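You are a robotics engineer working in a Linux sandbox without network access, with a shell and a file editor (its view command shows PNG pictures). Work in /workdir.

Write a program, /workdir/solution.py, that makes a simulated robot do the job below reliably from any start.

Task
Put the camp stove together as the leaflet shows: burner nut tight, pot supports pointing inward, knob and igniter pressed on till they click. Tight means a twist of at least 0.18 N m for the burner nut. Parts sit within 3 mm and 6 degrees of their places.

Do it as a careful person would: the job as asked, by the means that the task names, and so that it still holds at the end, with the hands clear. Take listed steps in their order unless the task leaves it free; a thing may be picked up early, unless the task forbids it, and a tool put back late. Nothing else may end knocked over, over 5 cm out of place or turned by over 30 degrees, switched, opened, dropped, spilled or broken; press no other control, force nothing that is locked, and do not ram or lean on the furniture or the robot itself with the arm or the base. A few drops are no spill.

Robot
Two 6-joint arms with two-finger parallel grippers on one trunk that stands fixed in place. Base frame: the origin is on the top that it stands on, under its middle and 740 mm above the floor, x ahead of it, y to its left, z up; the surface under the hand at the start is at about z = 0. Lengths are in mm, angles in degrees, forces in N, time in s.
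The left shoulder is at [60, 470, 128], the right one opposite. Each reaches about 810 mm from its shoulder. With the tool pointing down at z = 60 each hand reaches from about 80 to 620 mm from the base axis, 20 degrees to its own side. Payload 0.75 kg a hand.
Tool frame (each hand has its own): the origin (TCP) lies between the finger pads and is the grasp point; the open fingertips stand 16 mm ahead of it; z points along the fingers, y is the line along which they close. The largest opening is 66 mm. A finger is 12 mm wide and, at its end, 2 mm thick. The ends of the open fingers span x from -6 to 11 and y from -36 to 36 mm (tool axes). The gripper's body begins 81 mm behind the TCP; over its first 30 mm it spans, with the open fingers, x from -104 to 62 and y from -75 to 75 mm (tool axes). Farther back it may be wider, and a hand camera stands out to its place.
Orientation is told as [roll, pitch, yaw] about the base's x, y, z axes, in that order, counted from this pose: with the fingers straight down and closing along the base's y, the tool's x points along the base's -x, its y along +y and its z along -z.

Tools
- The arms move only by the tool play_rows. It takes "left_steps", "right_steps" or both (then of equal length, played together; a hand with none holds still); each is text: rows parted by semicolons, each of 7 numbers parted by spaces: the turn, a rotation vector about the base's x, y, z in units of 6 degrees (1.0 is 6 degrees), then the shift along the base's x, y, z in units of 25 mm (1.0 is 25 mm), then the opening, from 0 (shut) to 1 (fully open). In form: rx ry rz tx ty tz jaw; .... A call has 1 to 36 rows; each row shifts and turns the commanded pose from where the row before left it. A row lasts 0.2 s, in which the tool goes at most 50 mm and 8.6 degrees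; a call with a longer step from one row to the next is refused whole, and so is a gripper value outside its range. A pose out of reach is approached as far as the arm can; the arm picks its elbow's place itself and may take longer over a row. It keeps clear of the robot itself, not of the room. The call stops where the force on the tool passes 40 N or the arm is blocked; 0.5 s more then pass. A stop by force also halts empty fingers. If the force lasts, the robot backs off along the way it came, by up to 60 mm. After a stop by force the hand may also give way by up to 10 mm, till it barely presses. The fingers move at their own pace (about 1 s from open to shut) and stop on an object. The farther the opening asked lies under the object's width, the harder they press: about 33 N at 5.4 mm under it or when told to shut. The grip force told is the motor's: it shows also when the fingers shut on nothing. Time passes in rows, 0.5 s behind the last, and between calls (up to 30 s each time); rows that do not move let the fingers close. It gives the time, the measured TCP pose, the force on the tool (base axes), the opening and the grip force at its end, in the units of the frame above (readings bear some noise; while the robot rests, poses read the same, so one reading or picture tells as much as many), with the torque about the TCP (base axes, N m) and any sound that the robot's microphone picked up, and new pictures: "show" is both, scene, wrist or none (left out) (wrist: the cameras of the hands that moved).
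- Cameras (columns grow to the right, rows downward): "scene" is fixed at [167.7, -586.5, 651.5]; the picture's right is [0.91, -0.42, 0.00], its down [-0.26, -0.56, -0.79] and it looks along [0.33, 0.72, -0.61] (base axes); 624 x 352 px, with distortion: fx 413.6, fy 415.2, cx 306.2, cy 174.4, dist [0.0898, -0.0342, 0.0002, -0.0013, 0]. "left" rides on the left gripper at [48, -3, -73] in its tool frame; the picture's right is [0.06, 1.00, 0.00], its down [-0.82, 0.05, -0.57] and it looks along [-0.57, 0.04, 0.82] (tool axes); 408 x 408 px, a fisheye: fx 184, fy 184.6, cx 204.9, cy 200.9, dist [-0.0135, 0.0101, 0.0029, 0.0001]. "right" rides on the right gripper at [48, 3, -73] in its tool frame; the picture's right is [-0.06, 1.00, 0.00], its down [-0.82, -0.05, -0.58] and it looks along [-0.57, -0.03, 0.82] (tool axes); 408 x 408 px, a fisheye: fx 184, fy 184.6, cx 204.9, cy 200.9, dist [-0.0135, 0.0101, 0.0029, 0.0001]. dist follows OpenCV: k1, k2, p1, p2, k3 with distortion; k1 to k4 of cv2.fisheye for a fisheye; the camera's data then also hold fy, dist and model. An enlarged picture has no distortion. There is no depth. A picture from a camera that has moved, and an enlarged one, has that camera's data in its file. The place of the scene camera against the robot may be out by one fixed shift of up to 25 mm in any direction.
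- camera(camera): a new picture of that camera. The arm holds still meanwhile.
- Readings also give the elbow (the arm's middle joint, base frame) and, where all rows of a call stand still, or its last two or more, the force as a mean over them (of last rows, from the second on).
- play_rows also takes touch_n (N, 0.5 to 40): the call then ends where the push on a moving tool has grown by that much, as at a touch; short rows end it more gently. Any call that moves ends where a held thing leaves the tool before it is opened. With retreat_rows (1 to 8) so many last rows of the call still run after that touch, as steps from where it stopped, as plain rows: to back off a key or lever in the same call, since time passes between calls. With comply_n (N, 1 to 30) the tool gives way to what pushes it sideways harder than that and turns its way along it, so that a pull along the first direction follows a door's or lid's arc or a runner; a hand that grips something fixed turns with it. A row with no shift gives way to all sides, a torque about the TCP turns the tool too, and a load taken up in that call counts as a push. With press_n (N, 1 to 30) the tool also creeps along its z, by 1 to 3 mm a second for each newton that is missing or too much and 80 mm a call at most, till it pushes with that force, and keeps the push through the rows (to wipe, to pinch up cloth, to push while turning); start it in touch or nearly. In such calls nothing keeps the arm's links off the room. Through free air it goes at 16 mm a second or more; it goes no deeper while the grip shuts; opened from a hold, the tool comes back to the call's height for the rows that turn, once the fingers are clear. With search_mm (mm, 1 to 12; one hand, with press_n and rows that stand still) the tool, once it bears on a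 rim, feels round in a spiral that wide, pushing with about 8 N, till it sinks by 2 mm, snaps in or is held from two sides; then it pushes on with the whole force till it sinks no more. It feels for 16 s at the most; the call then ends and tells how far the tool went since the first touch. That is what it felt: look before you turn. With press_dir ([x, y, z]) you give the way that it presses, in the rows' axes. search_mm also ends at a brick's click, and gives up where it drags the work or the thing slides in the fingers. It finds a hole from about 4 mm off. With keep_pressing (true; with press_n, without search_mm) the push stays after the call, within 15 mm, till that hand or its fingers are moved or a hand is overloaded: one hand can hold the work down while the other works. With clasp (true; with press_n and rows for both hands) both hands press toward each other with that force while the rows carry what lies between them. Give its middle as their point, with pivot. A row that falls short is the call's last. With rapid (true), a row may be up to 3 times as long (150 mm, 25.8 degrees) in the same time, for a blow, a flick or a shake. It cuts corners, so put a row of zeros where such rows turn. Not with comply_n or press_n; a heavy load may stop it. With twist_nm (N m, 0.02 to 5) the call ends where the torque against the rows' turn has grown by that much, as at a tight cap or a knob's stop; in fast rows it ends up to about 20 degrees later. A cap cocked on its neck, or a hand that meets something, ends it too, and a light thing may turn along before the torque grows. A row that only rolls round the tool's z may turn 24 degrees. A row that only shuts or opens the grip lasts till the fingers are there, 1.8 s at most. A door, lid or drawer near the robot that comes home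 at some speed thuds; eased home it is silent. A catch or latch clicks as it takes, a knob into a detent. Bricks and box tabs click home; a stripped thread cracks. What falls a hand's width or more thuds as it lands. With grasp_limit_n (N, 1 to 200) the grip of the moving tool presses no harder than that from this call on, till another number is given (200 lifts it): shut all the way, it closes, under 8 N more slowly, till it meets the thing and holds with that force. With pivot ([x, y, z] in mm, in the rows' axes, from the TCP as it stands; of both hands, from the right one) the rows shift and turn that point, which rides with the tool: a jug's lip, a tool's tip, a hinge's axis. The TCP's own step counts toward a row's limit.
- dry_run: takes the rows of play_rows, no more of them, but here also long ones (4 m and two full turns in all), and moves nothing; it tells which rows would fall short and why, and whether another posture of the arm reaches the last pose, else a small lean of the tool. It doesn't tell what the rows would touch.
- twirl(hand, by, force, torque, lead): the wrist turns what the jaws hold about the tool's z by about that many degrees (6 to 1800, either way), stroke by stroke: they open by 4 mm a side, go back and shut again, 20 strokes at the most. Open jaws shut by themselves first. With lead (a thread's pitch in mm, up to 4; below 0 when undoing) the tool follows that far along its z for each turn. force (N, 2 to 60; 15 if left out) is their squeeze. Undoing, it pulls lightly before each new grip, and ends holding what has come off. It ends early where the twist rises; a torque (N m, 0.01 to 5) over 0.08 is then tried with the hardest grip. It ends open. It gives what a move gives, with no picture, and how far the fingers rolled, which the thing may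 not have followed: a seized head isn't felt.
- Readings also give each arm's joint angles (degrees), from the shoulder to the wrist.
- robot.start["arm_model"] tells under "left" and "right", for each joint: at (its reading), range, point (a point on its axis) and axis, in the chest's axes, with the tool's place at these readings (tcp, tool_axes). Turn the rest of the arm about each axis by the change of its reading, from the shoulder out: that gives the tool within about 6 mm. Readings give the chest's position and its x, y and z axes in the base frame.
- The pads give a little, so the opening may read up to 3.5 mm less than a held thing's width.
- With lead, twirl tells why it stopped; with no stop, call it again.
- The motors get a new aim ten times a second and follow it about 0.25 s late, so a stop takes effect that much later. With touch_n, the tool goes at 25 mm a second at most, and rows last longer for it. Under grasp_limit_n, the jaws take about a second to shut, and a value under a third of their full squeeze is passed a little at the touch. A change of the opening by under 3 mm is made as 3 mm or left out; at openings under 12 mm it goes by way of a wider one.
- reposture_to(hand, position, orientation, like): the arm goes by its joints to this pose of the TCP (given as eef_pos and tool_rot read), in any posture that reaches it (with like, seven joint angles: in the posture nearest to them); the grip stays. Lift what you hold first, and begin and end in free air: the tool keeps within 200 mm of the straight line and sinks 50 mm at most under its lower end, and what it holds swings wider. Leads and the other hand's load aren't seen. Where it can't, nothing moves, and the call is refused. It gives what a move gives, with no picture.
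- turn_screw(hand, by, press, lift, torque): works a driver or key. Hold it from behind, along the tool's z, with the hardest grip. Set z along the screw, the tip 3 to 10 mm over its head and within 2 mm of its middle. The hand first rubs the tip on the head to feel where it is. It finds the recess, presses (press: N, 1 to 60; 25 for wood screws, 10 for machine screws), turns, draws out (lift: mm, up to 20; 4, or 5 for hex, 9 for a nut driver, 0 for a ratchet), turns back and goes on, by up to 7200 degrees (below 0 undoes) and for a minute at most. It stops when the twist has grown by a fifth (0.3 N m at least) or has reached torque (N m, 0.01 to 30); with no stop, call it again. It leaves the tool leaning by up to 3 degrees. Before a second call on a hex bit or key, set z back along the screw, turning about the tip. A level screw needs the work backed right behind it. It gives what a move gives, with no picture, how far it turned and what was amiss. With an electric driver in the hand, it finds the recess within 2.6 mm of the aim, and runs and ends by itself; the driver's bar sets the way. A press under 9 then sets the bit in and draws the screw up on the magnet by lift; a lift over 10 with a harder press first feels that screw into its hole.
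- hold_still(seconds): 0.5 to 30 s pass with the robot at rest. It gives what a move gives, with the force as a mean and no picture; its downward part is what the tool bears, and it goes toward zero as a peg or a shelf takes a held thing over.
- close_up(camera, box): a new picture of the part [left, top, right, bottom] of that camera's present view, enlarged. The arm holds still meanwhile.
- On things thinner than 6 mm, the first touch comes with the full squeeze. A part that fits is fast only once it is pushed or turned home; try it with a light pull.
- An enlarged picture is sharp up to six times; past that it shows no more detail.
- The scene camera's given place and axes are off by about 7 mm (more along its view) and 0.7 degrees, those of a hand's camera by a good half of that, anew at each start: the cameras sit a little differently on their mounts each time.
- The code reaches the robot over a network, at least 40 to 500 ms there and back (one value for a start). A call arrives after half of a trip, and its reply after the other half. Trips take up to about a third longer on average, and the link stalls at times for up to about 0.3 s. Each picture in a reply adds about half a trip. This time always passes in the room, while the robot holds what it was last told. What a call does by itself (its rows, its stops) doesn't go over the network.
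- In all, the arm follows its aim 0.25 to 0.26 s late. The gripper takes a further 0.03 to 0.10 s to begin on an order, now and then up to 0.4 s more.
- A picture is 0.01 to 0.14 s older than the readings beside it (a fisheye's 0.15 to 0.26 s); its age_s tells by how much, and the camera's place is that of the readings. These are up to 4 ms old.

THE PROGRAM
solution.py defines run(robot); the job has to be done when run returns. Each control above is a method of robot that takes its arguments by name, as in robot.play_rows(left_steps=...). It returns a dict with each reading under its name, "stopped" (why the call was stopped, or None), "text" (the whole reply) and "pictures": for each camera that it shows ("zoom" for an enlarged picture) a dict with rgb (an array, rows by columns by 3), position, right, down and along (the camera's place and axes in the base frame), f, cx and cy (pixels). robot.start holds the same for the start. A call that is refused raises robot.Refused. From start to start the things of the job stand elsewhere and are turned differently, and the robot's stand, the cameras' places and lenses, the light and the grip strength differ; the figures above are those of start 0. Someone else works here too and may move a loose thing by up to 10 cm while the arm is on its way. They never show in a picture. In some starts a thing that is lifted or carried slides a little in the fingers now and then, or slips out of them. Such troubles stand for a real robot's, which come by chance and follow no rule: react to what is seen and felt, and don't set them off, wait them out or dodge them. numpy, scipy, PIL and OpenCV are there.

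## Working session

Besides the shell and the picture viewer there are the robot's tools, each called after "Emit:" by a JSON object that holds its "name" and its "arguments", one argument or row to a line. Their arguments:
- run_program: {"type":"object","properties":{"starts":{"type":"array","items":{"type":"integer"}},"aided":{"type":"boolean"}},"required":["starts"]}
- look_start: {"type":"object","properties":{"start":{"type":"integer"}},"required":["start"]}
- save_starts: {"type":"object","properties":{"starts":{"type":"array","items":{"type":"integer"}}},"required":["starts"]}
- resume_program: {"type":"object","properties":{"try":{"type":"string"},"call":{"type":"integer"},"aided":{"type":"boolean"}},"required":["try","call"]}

Start 0 reads:
time_s: 0.0
left_eef_pos: [296.7, 191.9, 258.7]
left_tool_rot: [0.6, 0.5, -0.3]
left_force: [0.0, 0.8, 0.7]
left_wrist_torque: [0.05, -0.02, 0.02]
left_width: 66.0
left_grasp_force: 0.0
left_joint angles: [49.6, 1.9, 0.0, 81.9, 0.0, 97.1, 49.3]
left_elbow: [105.0, 417.0, 426.1]
right_eef_pos: [268.1, -106.6, 274.2]
right_tool_rot: [-0.7, 0.5, 0.2]
right_force: [0.3, -0.5, 0.8]
right_wrist_torque: [-0.01, -0.01, 0.0]
right_width: 66.0
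right_grasp_force: 0.0
right_joint angles: [60.2, 13.9, 0.0, 62.8, 0.1, 104.2, 59.9]
right_elbow: [124.9, -357.1, 405.1]
chest position: [0.1, -0.0, 128.1]
chest axes: [[1.0, -0.0004, 0.0], [0.0004, 1.0, 0.0], [0.0, 0.0, 1.0]]
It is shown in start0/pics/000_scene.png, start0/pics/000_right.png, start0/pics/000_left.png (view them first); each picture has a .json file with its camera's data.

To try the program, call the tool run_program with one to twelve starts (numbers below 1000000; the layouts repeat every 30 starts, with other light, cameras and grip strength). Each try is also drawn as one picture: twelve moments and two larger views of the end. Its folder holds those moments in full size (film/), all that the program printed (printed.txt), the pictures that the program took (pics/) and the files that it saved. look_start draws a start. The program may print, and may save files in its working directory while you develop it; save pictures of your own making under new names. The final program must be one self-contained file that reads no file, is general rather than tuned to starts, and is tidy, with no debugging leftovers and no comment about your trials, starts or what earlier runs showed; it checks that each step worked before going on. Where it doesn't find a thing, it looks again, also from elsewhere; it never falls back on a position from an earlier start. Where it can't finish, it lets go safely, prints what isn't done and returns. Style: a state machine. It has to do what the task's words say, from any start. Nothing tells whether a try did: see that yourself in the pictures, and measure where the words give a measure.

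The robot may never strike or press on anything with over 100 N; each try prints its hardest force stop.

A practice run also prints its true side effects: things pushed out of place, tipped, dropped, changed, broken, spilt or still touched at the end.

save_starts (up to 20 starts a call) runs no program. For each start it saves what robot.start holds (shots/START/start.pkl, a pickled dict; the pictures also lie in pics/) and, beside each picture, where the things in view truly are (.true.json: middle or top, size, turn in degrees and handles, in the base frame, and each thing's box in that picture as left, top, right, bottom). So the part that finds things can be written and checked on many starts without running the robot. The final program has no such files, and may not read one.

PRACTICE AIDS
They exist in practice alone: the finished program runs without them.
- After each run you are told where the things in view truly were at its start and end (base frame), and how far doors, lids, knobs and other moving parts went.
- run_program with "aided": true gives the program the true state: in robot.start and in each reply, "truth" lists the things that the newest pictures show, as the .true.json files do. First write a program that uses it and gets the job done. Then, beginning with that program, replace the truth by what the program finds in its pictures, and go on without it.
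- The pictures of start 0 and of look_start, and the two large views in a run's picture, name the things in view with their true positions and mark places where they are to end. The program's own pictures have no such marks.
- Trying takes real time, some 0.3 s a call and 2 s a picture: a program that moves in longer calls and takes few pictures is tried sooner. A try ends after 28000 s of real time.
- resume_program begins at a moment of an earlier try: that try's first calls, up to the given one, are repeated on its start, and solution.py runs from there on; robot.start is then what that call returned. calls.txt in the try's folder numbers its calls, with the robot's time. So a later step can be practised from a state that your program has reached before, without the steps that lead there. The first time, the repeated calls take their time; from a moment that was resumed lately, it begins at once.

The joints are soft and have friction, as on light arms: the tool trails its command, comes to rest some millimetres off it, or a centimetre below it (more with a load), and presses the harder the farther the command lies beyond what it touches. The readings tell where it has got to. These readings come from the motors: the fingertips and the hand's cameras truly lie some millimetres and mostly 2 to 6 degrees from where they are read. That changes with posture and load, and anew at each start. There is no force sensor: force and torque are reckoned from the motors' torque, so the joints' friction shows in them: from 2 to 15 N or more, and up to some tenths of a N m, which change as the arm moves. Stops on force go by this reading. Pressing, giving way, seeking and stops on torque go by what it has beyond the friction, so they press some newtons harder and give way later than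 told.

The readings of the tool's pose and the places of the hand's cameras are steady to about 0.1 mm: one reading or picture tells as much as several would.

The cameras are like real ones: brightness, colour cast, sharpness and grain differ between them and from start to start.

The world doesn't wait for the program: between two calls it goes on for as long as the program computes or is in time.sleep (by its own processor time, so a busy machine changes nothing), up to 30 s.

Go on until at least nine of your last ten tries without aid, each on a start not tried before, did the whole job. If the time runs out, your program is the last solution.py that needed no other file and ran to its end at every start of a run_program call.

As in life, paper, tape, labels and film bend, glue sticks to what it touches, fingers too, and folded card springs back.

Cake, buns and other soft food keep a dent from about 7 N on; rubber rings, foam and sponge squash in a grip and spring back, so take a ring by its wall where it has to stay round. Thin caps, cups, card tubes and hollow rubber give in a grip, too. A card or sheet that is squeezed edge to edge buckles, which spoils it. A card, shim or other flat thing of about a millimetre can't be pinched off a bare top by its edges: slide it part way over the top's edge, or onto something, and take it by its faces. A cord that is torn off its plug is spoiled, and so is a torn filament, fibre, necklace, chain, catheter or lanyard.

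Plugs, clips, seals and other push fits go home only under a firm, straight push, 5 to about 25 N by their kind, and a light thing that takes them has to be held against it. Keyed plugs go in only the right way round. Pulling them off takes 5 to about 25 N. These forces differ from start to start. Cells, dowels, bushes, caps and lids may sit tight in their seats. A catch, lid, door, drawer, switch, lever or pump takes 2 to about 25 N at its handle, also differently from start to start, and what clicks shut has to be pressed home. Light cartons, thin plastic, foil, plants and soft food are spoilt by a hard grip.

```bash
cd /workdir; ls -laR . | head -50; cat start0/pics/*.json; nproc; free -g; python3 -c "import cv2, scipy, numpy; print(cv2.__version__, scipy.__version__, numpy.__version__)"; python3 --version; pip list 2>/dev/null
```

```text
.:
total 16
drwxr-xr-x  4 agent agent 4096 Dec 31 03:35 .
drwxr-xr-x 22 root  root  4096 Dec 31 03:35 ..
drwxr-xr-x  2 agent agent 4096 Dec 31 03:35 pics
drwxr-xr-x  3 agent agent 4096 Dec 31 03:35 start0

./pics:
total 8
drwxr-xr-x 2 agent agent 4096 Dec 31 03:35 .
drwxr-xr-x 4 agent agent 4096 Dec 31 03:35 ..

./start0:
total 12
drwxr-xr-x 3 agent agent 4096 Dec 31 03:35 .
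drwxr-xr-x 4 agent agent 4096 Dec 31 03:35 ..
drwxr-xr-x 2 agent agent 4096 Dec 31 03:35 pics

./start0/pics:
total 752
drwxr-xr-x 2 agent agent   4096 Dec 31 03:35 .
drwxr-xr-x 3 agent agent   4096 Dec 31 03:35 ..
-rw-r--r-- 1 agent agent    269 Jan  1  1970 000_left.json
-rw-r--r-- 1 agent agent 220312 Jan  1  1970 000_left.png
-rw-r--r-- 1 agent agent    270 Jan  1  1970 000_right.json
-rw-r--r-- 1 agent agent 216679 Jan  1  1970 000_right.png
-rw-r--r-- 1 agent agent    275 Jan  1  1970 000_scene.json
-rw-r--r-- 1 agent agent 307907 Jan  1  1970 000_scene.png
{"position": [250.3, 188.6, 332.0], "right": [-0.0547, 0.9984, 0.0133], "down": [0.8222, 0.0375, 0.568], "along": [0.5665, 0.042, -0.8229], "f": 184.0, "cx": 204.9, "cy": 200.9, "fy": 184.6, "dist": [-0.0135, 0.0101, 0.0029, 0.0001], "model": "fisheye", "age_s": 0.208}{"position": [221.3, -102.9, 347.9], "right": [0.055, 0.9984, -0.011], "down": [0.8218, -0.039, 0.5684], "along": [0.567, -0.0403, -0.8227], "f": 184.0, "cx": 204.9, "cy": 200.9, "fy": 184.6, "dist": [-0.0135, 0.0101, 0.0029, 0.0001], "model": "fisheye", "age_s": 0.241}{"position": [167.7, -586.5, 651.5], "right": [0.9087, -0.4174, 0.0], "down": [-0.2565, -0.5585, -0.7888], "along": [0.3293, 0.7168, -0.6146], "f": 413.6, "cx": 306.2, "cy": 174.4, "fy": 415.2, "dist": [0.0898, -0.0342, 0.0002, -0.0013, 0], "model": "radial", "age_s": 0.021}2
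               total        used        free      shared  buff/cache   available
Mem:               3           0           3           0           0           3
Swap:              0           0           0
4.12.0 1.16.1 2.3.5
Python 3.13.15
```

View /workdir/start0/pics/000_scene.png

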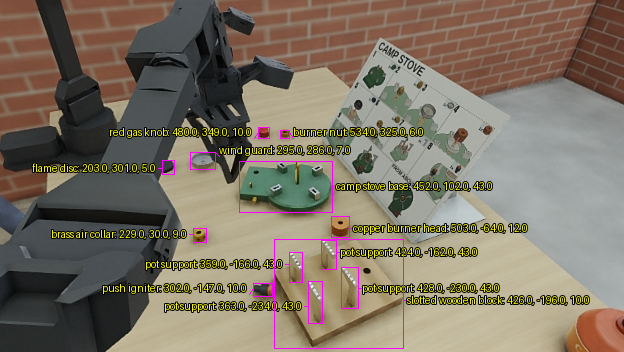

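View /workdir/start0/pics/000_right.png

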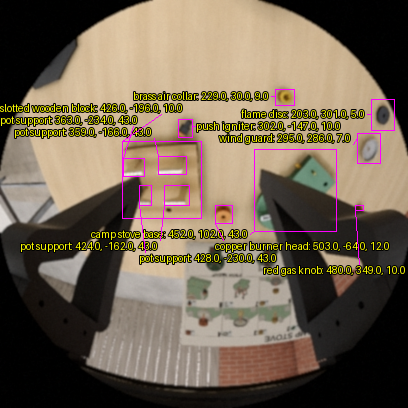

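View /workdir/start0/pics/000_left.png

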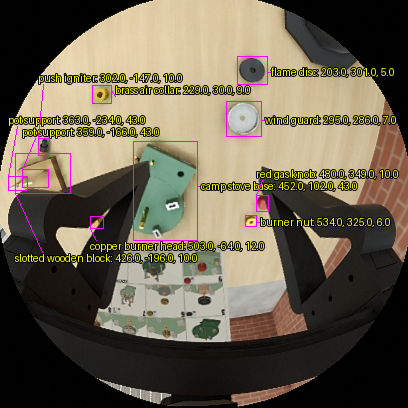

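```bash
cd /workdir; cat > solution.py <<'EOF'
import numpy as np, pickle
def run(robot):
    s = robot.start
    for k,v in s.items():
        if k!='pictures': print(k, repr(v))
    print([m for m in dir(robot) if not m.startswith('_')])
    for box in ([330,30,520,250],[350,35,440,125],[400,60,510,160],[335,95,430,190],[390,120,490,215],[335,150,430,240],[230,150,340,220],[265,230,410,350],[150,140,230,185],[245,115,305,150],[180,220,220,250],[245,275,285,305],[320,210,360,240]):
        r = robot.close_up(camera='scene', box=box)
        print({k:(v if k!='pictures' else {c:{a:(b if a!='rgb' else b.shape) for a,b in p.items()} for c,p in v.items()}) for k,v in r.items()})
EOF
```

```text
(no output)
```

Emit:
{"name": "run_program", "arguments": {
  "starts": [0],
  "aided": true
}}

```text
start 0: the program ran to its end; ended at 8 s after 13 calls; force stops 0; side effects: none; picture: runs/001_start0/film.png
truly, at the start (base frame, mm): camp stove base middle [452.0, 102.0, 43.0], turned -121.0 degrees; brass air collar middle [229.0, 30.0, 9.0], turned 9.0 degrees; wind guard middle [295.0, 286.0, 7.0], turned -124.0 degrees; copper burner head middle [503.0, -64.0, 12.0], turned -4.0 degrees; flame disc middle [203.0, 301.0, 5.0], turned -80.0 degrees; pot support middle [359.0, -166.0, 43.0], turned 93.0 degrees; pot support middle [363.0, -234.0, 43.0], turned -87.0 degrees; pot support middle [424.0, -162.0, 43.0], turned 93.0 degrees; pot support middle [428.0, -230.0, 43.0], turned -87.0 degrees; burner nut middle [534.0, 325.0, 6.0], turned 3.0 degrees; red gas knob middle [480.0, 349.0, 10.0], turned 175.0 degrees; push igniter middle [302.0, -147.0, 10.0], turned 57.0 degrees; slotted wooden block middle [426.0, -196.0, 10.0], turned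 -87.0 degrees
truly, at the end (base frame, mm): camp stove base middle [452.0, 102.0, 43.0], turned -121.0 degrees; brass air collar middle [229.0, 30.0, 9.0], turned 9.0 degrees; wind guard middle [295.0, 286.0, 7.0], turned -124.0 degrees; copper burner head middle [503.0, -64.0, 12.0], turned -4.0 degrees; flame disc middle [203.0, 301.0, 5.0], turned -80.0 degrees; pot support middle [359.0, -166.0, 43.0], turned 93.0 degrees; pot support middle [363.0, -234.0, 43.0], turned -87.0 degrees; pot support middle [424.0, -162.0, 43.0], turned 93.0 degrees; pot support middle [428.0, -230.0, 43.0], turned -87.0 degrees; burner nut middle [534.0, 325.0, 6.0], turned 3.0 degrees; red gas knob middle [480.0, 349.0, 10.0], turned 175.0 degrees; push igniter middle [302.0, -147.0, 10.0], turned 57.0 degrees; slotted wooden block middle [426.0, -196.0, 10.0], turned -87.0 degrees
tures': {'zoom': {'position': array([ 167.7, -586.5,  651.5]), 'right': array([ 0.9087, -0.4174,  0.    ]), 'down': array([-0.2565, -0.5585, -0.7888]), 'along': array([ 0.3293,  0.7168, -0.6146]), 'f': 4911.3, 'cx': 797.0, 'cy': -1181.3, 'age_s': 0.018, 'rgb': (350, 624, 3)}}}
{'stopped': None, 'text': '11.75 times; it has an f, cx and cy of its own', '11.75 times; it has an f, cx and cy of its own': '', 'truth': [{'name': 'camp stove base', 'centre': [452.0, 102.0, 43.0], 'size': [160.0, 206.0, 85.0], 'yaw': -121.0, 'tilt': 0, 'foot_top_z': [0.0, 85.0]}, {'name': 'brass air collar', 'centre': [229.0, 30.0, 9.0], 'size': [24.0, 23.0, 18.0], 'yaw': 9.0, 'tilt': 0, 'foot_top_z': [0.0, 18.0]}, {'name': 'wind guard', 'centre': [295.0, 286.0, 7.0], 'size': [58.0, 58.0, 13.0], 'yaw': -124.0, 'tilt': 0, 'foot_top_z': [0.0, 13.0]}, {'name': 'copper burner head', 'centre': [503.0, -64.0, 12.0], 'size': [38.0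, 36.0, 23.0], 'yaw': -4.0, 'tilt': 0, 'foot_top_z': [0.0, 23.0]}, {'name': 'flame disc', 'centre': [203.0, 301.0, 5.0], 'size': [46.0, 44.0, 9.0], 'yaw': -80.0, 'tilt': 0, 'foot_top_z': [0.0, 9.0]}, {'name': 'pot support', 'centre': [359.0, -166.0, 43.0], 'size': [40.0, 5.0, 74.0], 'yaw': 93.0, 'tilt': 0, 'foot_top_z': [6.0, 80.0]}, {'name': 'pot support', 'centre': [363.0, -234.0, 43.0], 'size': [40.0, 5.0, 74.0], 'yaw': -87.0, 'tilt': 0, 'foot_top_z': [6.0, 80.0]}, {'name': 'pot support', 'centre': [424.0, -162.0, 43.0], 'size': [40.0, 5.0, 74.0], 'yaw': 93.0, 'tilt': 0, 'foot_top_z': [6.0, 80.0]}, {'name': 'pot support', 'centre': [428.0, -230.0, 43.0], 'size': [40.0, 5.0, 74.0], 'yaw': -87.0, 'tilt': 0, 'foot_top_z': [6.0, 80.0]}, {'name': 'burner nut', 'centre': [534.0, 325.0, 6.0], 'size': [26.0, 25.0, 12.0], 'yaw': 3.0, 'tilt': 0, 'foot_top_z': [0.0, 12.0]}, {'name': 'red gas knob', 'centre': [480.0, 349.0, 10.0], 'size': [30.0, 30.0, 19.0], 'yaw': 175.0, 'tilt': 0, 'foot_top_z': [0.0, 19.0]}, {'name': 'push igniter', 'centre': [302.0, -147.0, 10.0], 'size': [20.0, 20.0, 33.0], 'yaw': 57.0, 'tilt': 90, 'foot_top_z': [-3.0, 23.0]}, {'name': 'slotted wooden block', 'centre': [426.0, -196.0, 10.0], 'size': [150.0, 180.0, 20.0], 'yaw': -87.0, 'tilt': 0, 'foot_top_z': [0.0, 20.0]}], 'pictures': {'zoom': {'position': array([ 167.7, -586.5,  651.5]), 'right': array([ 0.9087, -0.4174,  0.    ]), 'down': array([-0.2565, -0.5585, -0.7888]), 'along': array([ 0.3293,  0.7168, -0.6146]), 'f': 4858.8, 'cx': -84.6, 'cy': -415.9, 'age_s': 0.024, 'rgb': (350, 624, 3)}}}
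```

Emit:
{"name": "save_starts", "arguments": {
  "starts": [0,1,2,3,4,5,6,7,8,9,10,11,12,13,14]
}}

```text
shots/0: start.pkl, pics/000_scene.true.json, pics/000_right.true.json, pics/000_left.true.json
shots/1: start.pkl, pics/000_scene.true.json, pics/000_right.true.json, pics/000_left.true.json
shots/2: start.pkl, pics/000_scene.true.json, pics/000_right.true.json, pics/000_left.true.json
shots/3: start.pkl, pics/000_scene.true.json, pics/000_right.true.json, pics/000_left.true.json
shots/4: start.pkl, pics/000_scene.true.json, pics/000_right.true.json, pics/000_left.true.json
shots/5: start.pkl, pics/000_scene.true.json, pics/000_right.true.json, pics/000_left.true.json
shots/6: start.pkl, pics/000_scene.true.json, pics/000_right.true.json, pics/000_left.true.json
shots/7: start.pkl, pics/000_scene.true.json, pics/000_right.true.json, pics/000_left.true.json
shots/8: start.pkl, pics/000_scene.true.json, pics/000_right.true.json, pics/000_left.true.json
shots/9: start.pkl, pics/000_scene.true.json, pics/000_right.true.json, pics/000_left.true.json
shots/10: start.pkl, pics/000_scene.true.json, pics/000_right.true.json, pics/000_left.true.json
shots/11: start.pkl, pics/000_scene.true.json, pics/000_right.true.json, pics/000_left.true.json
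shots/12: start.pkl, pics/000_scene.true.json, pics/000_right.true.json, pics/000_left.true.json
shots/13: start.pkl, pics/000_scene.true.json, pics/000_right.true.json, pics/000_left.true.json
shots/14: start.pkl, pics/000_scene.true.json, pics/000_right.true.json, pics/000_left.true.json
```

```bash
cd /workdir; ls -R runs/001_start0 | head -70; head -c 5000 runs/001_start0/printed.txt; cat runs/001_start0/calls.txt; cat shots/0/pics/000_scene.true.json
```

```text
runs/001_start0:
calls.txt
film
film.png
pics
printed.txt
solution.py

runs/001_start0/film:
00_0s.png
01_0s.png
02_0s.png
03_5s.png
04_5s.png
05_5s.png
06_5s.png
07_5s.png
08_5s.png
09_8s.png
10_8s.png
11_8s.png

runs/001_start0/pics:
000_left.json
000_left.png
000_right.json
000_right.png
000_scene.json
000_scene.png
001_zoom.json
001_zoom.png
002_zoom.json
002_zoom.png
003_zoom.json
003_zoom.png
004_zoom.json
004_zoom.png
005_zoom.json
005_zoom.png
006_zoom.json
006_zoom.png
007_zoom.json
007_zoom.png
008_zoom.json
008_zoom.png
009_zoom.json
009_zoom.png
011_zoom.json
011_zoom.png
012_zoom.json
012_zoom.png
013_zoom.json
013_zoom.png
014_zoom.json
014_zoom.png
stopped None
text 'time_s: 0.0\nleft_eef_pos: [296.7, 191.9, 258.7]\nleft_tool_rot: [0.6, 0.5, -0.3]\nleft_force: [0.0, 0.8, 0.7]\nleft_wrist_torque: [0.05, -0.02, 0.02]\nleft_width: 66.0\nleft_grasp_force: 0.0\nleft_joint angles: [49.6, 1.9, 0.0, 81.9, 0.0, 97.1, 49.3]\nleft_elbow: [105.0, 417.0, 426.1]\nright_eef_pos: [268.1, -106.6, 274.2]\nright_tool_rot: [-0.7, 0.5, 0.2]\nright_force: [0.3, -0.5, 0.8]\nright_wrist_torque: [-0.01, -0.01, 0.0]\nright_width: 66.0\nright_grasp_force: 0.0\nright_joint angles: [60.2, 13.9, 0.0, 62.8, 0.1, 104.2, 59.9]\nright_elbow: [124.9, -357.1, 405.1]\nchest position: [0.1, -0.0, 128.1]\nchest axes: [[1.0, -0.0004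, 0.0], [0.0004, 1.0, 0.0], [0.0, 0.0, 1.0]]'
time_s 0.0
left_eef_pos [296.7, 191.9, 258.7]
left_tool_rot [0.6, 0.5, -0.3]
left_force [0.0, 0.8, 0.7]
left_wrist_torque [0.05, -0.02, 0.02]
left_width 66.0
left_grasp_force 0.0
left_joint angles [49.6, 1.9, 0.0, 81.9, 0.0, 97.1, 49.3]
left_elbow [105.0, 417.0, 426.1]
right_eef_pos [268.1, -106.6, 274.2]
right_tool_rot [-0.7, 0.5, 0.2]
right_force [0.3, -0.5, 0.8]
right_wrist_torque [-0.01, -0.01, 0.0]
right_width 66.0
right_grasp_force 0.0
right_joint angles [60.2, 13.9, 0.0, 62.8, 0.1, 104.2, 59.9]
right_elbow [124.9, -357.1, 405.1]
chest position [0.1, -0.0, 128.1]
chest axes [[1.0, -0.0004, 0.0], [0.0004, 1.0, 0.0], [0.0, 0.0, 1.0]]
truth [{'name': 'camp stove base', 'centre': [452.0, 102.0, 43.0], 'size': [160.0, 206.0, 85.0], 'yaw': -121.0, 'tilt': 0, 'foot_top_z': [0.0, 85.0]}, {'name': 'brass air collar', 'centre': [229.0, 30.0, 9.0], 'size': [24.0, 23.0, 18.0], 'yaw': 9.0, 'tilt': 0, 'foot_top_z': [0.0, 18.0]}, {'name': 'wind guard', 'centre': [295.0, 286.0, 7.0], 'size': [58.0, 58.0, 13.0], 'yaw': -124.0, 'tilt': 0, 'foot_top_z': [0.0, 13.0]}, {'name': 'copper burner head', 'centre': [503.0, -64.0, 12.0], 'size': [38.0, 36.0, 23.0], 'yaw': -4.0, 'tilt': 0, 'foot_top_z': [0.0, 23.0]}, {'name': 'flame disc', 'centre': [203.0, 301.0, 5.0], 'size': [46.0, 44.0, 9.0], 'yaw': -80.0, 'tilt': 0, 'foot_top_z': [0.0, 9.0]}, {'name': 'pot support', 'centre': [359.0, -166.0, 43.0], 'size': [40.0, 5.0, 74.0], 'yaw': 93.0, 'tilt': 0, 'foot_top_z': [6.0, 80.0]}, {'name': 'pot support', 'centre': [363.0, -234.0, 43.0], 'size': [40.0, 5.0, 74.0], 'yaw': -87.0, 'tilt': 0, 'foot_top_z': [6.0, 80.0]}, {'name': 'pot support', 'centre': [424.0, -162.0, 43.0], 'size': [40.0, 5.0, 74.0], 'yaw': 93.0, 'tilt': 0, 'foot_top_z': [6.0, 80.0]},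 {'name': 'pot support', 'centre': [428.0, -230.0, 43.0], 'size': [40.0, 5.0, 74.0], 'yaw': -87.0, 'tilt': 0, 'foot_top_z': [6.0, 80.0]}, {'name': 'burner nut', 'centre': [534.0, 325.0, 6.0], 'size': [26.0, 25.0, 12.0], 'yaw': 3.0, 'tilt': 0, 'foot_top_z': [0.0, 12.0]}, {'name': 'red gas knob', 'centre': [480.0, 349.0, 10.0], 'size': [30.0, 30.0, 19.0], 'yaw': 175.0, 'tilt': 0, 'foot_top_z': [0.0, 19.0]}, {'name': 'push igniter', 'centre': [302.0, -147.0, 10.0], 'size': [20.0, 20.0, 33.0], 'yaw': 57.0, 'tilt': 90, 'foot_top_z': [-3.0, 23.0]}, {'name': 'slotted wooden block', 'centre': [426.0, -196.0, 10.0], 'size': [150.0, 180.0, 20.0], 'yaw': -87.0, 'tilt': 0, 'foot_top_z': [0.0, 20.0]}]
arm_model {'left': {'at': [49.59, 1.93, 0.0, 81.85, 0.01, 97.06, 49.29], 'range': [[-175.0, 175.0], [-104.0, 70.0], [0.0, 0.0], [2.0, 178.0], [-175.0, 175.0], [-105.0, 126.0], [-175.0, 175.0]], 'point': [[60.0, 470.0, -48.0], [60.0, 470.0, 0.0], [60.0, 470.0, 0.0], [105.1, 417.0, 297.9], [234.0, 265.6, 319.5], [298.5, 189.9, 330.4], [297.4, 191.1, 225.6]], 'axis': [[0.0, 0.0, -1.0], [0.7614, 0.6483, 0.0], [0.0, 0.0, 0.0], [0.7614, 0.6483, 0.0], [-0.6444, 0.7569, -0.1083], [0.7614, 0.6482, -0.0002], [0.0097, -0.011, 0.9999]], 'slides': [False, False, False, False, False, False, False], 'tcp': [296.6, 192.1, 130.6], 'tool_axes': [[-1.0, 0.0045, 0.0089], [0.0046, 0.9999, 0.011], [-0.0089, 0.011, -0.9999]]}, 'right': {'at': [60.18, 13.93, 0.0, 62.75, 0.13, 104.19, 59.89], 'range': [[-175.0, 175.0], [-104.0, 70.0], [0.0, 0.0], [2.0, 178.0], [-175.0, 175.0], [-105.0, 126.0], [-175.0, 175.0]], 'point': [[60.0, -470.0, -48.0], [60.0, -470.0, 0.0], [60.0, -470.0, 0.0], [124.7, -357.2, 276.9], [221.5, -188.3, 322.9], [269.9, -103.9, 346.0], [268.9, -105.2, 241.2]], 'axis': [[0.0, 0.0, 1.0], [-0.8676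, 0.4973, 0.0], [0.0, 0.0, 0.0], [-0.8676, 0.4973, 0.0], [0.4839, 0.8442, 0.2303], [-0.8678, 0.4969, 0.0022], [-0.0094, -0.0121, -0.9999]], 'slides': [False, False, False, False, False, False, False], 'tcp': [268.0, -106.3, 146.2], 'tool_axes': [[-1.0, -0.0046, 0.0087], [-0.0047, 0.9999, -0.0121], [-0.0086, -0.0121, -0.9999]]}}
['Refused', 'start']
{'stopped': None, 'text': '1.61 times; it has an f, cx and cy of its own', '1.61 times; it has an f, cx and cy of its own': '', 'truth': [{'name': 'camp stove base', 'centre': [452.0, 102.0, 43.0], 'size': [160.0, 206.0, 85.0], 'yaw': -121.0, 'tilt': 0, 'foot_top_z': [0.0, 85.0]}, {'name': 'brass air collar', 'centre': [229.0, 30.0, 9.0], 'size': [24.0, 23.0, 18.0], 'yaw': 9.0, 'tilt'1 0.2 s close_up
2 0.8 s close_up
3 1.4 s close_up
4 2.1 s close_up
5 2.8 s close_up
6 3.4 s close_up
7 4.0 s close_up
8 4.6 s close_up
9 5.2 s close_up
10 5.8 s close_up
11 6.3 s close_up
12 6.9 s close_up
13 7.5 s close_up
{"time_s": 0.0, "things": [{"name": "camp stove base", "centre": [452.0, 102.0, 43.0], "size": [160.0, 206.0, 85.0], "yaw": -121.0, "tilt": 0, "foot_top_z": [0.0, 85.0], "box": [239, 161, 332, 212]}, {"name": "brass air collar", "centre": [229.0, 30.0, 9.0], "size": [24.0, 23.0, 18.0], "yaw": 9.0, "tilt": 0, "foot_top_z": [0.0, 18.0], "box": [193, 228, 206, 242]}, {"name": "wind guard", "centre": [295.0, 286.0, 7.0], "size": [58.0, 58.0, 13.0], "yaw": -124.0, "tilt": 0, "foot_top_z": [0.0, 13.0], "box": [190, 152, 215, 169]}, {"name": "copper burner head", "centre": [503.0, -64.0, 12.0], "size": [38.0, 36.0, 23.0], "yaw": -4.0, "tilt": 0, "foot_top_z": [0.0, 23.0], "box": [331, 216, 349, 237]}, {"name": "flame disc", "centre": [203.0, 301.0, 5.0], "size": [46.0, 44.0, 9.0], "yaw": -80.0, "tilt": 0, "foot_top_z": [0.0, 9.0], "box":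 [162, 160, 174, 174]}, {"name": "pot support", "centre": [359.0, -166.0, 43.0], "size": [40.0, 5.0, 74.0], "yaw": 93.0, "tilt": 0, "foot_top_z": [6.0, 80.0], "box": [289, 252, 302, 282]}, {"name": "pot support", "centre": [363.0, -234.0, 43.0], "size": [40.0, 5.0, 74.0], "yaw": -87.0, "tilt": 0, "foot_top_z": [6.0, 80.0], "box": [308, 281, 322, 323]}, {"name": "pot support", "centre": [424.0, -162.0, 43.0], "size": [40.0, 5.0, 74.0], "yaw": 93.0, "tilt": 0, "foot_top_z": [6.0, 80.0], "box": [321, 240, 336, 269]}, {"name": "pot support", "centre": [428.0, -230.0, 43.0], "size": [40.0, 5.0, 74.0], "yaw": -87.0, "tilt": 0, "foot_top_z": [6.0, 80.0], "box": [341, 267, 358, 308]}, {"name": "burner nut", "centre": [534.0, 325.0, 6.0], "size": [26.0, 25.0, 12.0], "yaw": 3.0, "tilt": 0, "foot_top_z": [0.0, 12.0], "box": [280, 130, 289, 138]}, {"name": "red gas knob", "centre": [480.0, 349.0, 10.0], "size": [30.0, 30.0, 19.0], "yaw": 175.0, "tilt": 0, "foot_top_z": [0.0, 19.0], "box": [258, 127, 269, 138]}, {"name": "push igniter", "centre": [302.0, -147.0, 10.0], "size": [20.0, 20.0, 33.0], "yaw": 57.0, "tilt": 90, "foot_top_z": [-3.0, 23.0], "box": [253, 283, 272, 296]}, {"name": "slotted wooden block", "centre": [426.0, -196.0, 10.0], "size": [150.0, 180.0, 20.0], "yaw": -87.0, "tilt": 0, "foot_top_z": [0.0, 20.0], "box": [274, 239, 403, 348]}]}
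```

View /workdir/runs/001_start0/pics/001_zoom.png

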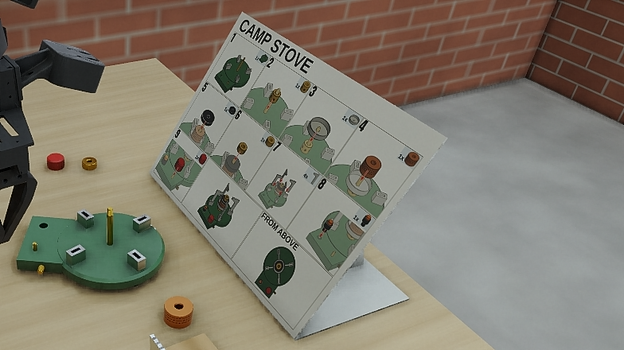

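```bash
cd /workdir; mkdir -p t; cat > mont.py <<'EOF'
import sys
from PIL import Image, ImageDraw
def mont(files,out,cols=2,scale=1.0,label=True):
    ims=[Image.open(f).convert('RGB') for f in files]
    ims=[i.resize((int(i.width*scale),int(i.height*scale)),Image.LANCZOS) for i in ims]
    w=max(i.width for i in ims);h=max(i.height for i in ims)
    rows=(len(ims)+cols-1)//cols
    M=Image.new('RGB',(w*cols,h*rows))
    for k,i in enumerate(ims):
        if label: ImageDraw.Draw(i).text((2,2),files[k].split('/')[-1],fill=(255,255,0))
        M.paste(i,((k%cols)*w,(k//cols)*h))
    M.save(out)
if __name__=='__main__':
    mont(sys.argv[4:],sys.argv[1],int(sys.argv[2]),float(sys.argv[3]))
EOF
P=runs/001_start0/pics; python3 mont.py t/a.png 3 1.3 $P/00[2-6]_zoom.png; python3 mont.py t/b.png 3 1 $P/00[7-9]_zoom.png $P/01*_zoom.png
```

```text
(no output)
```

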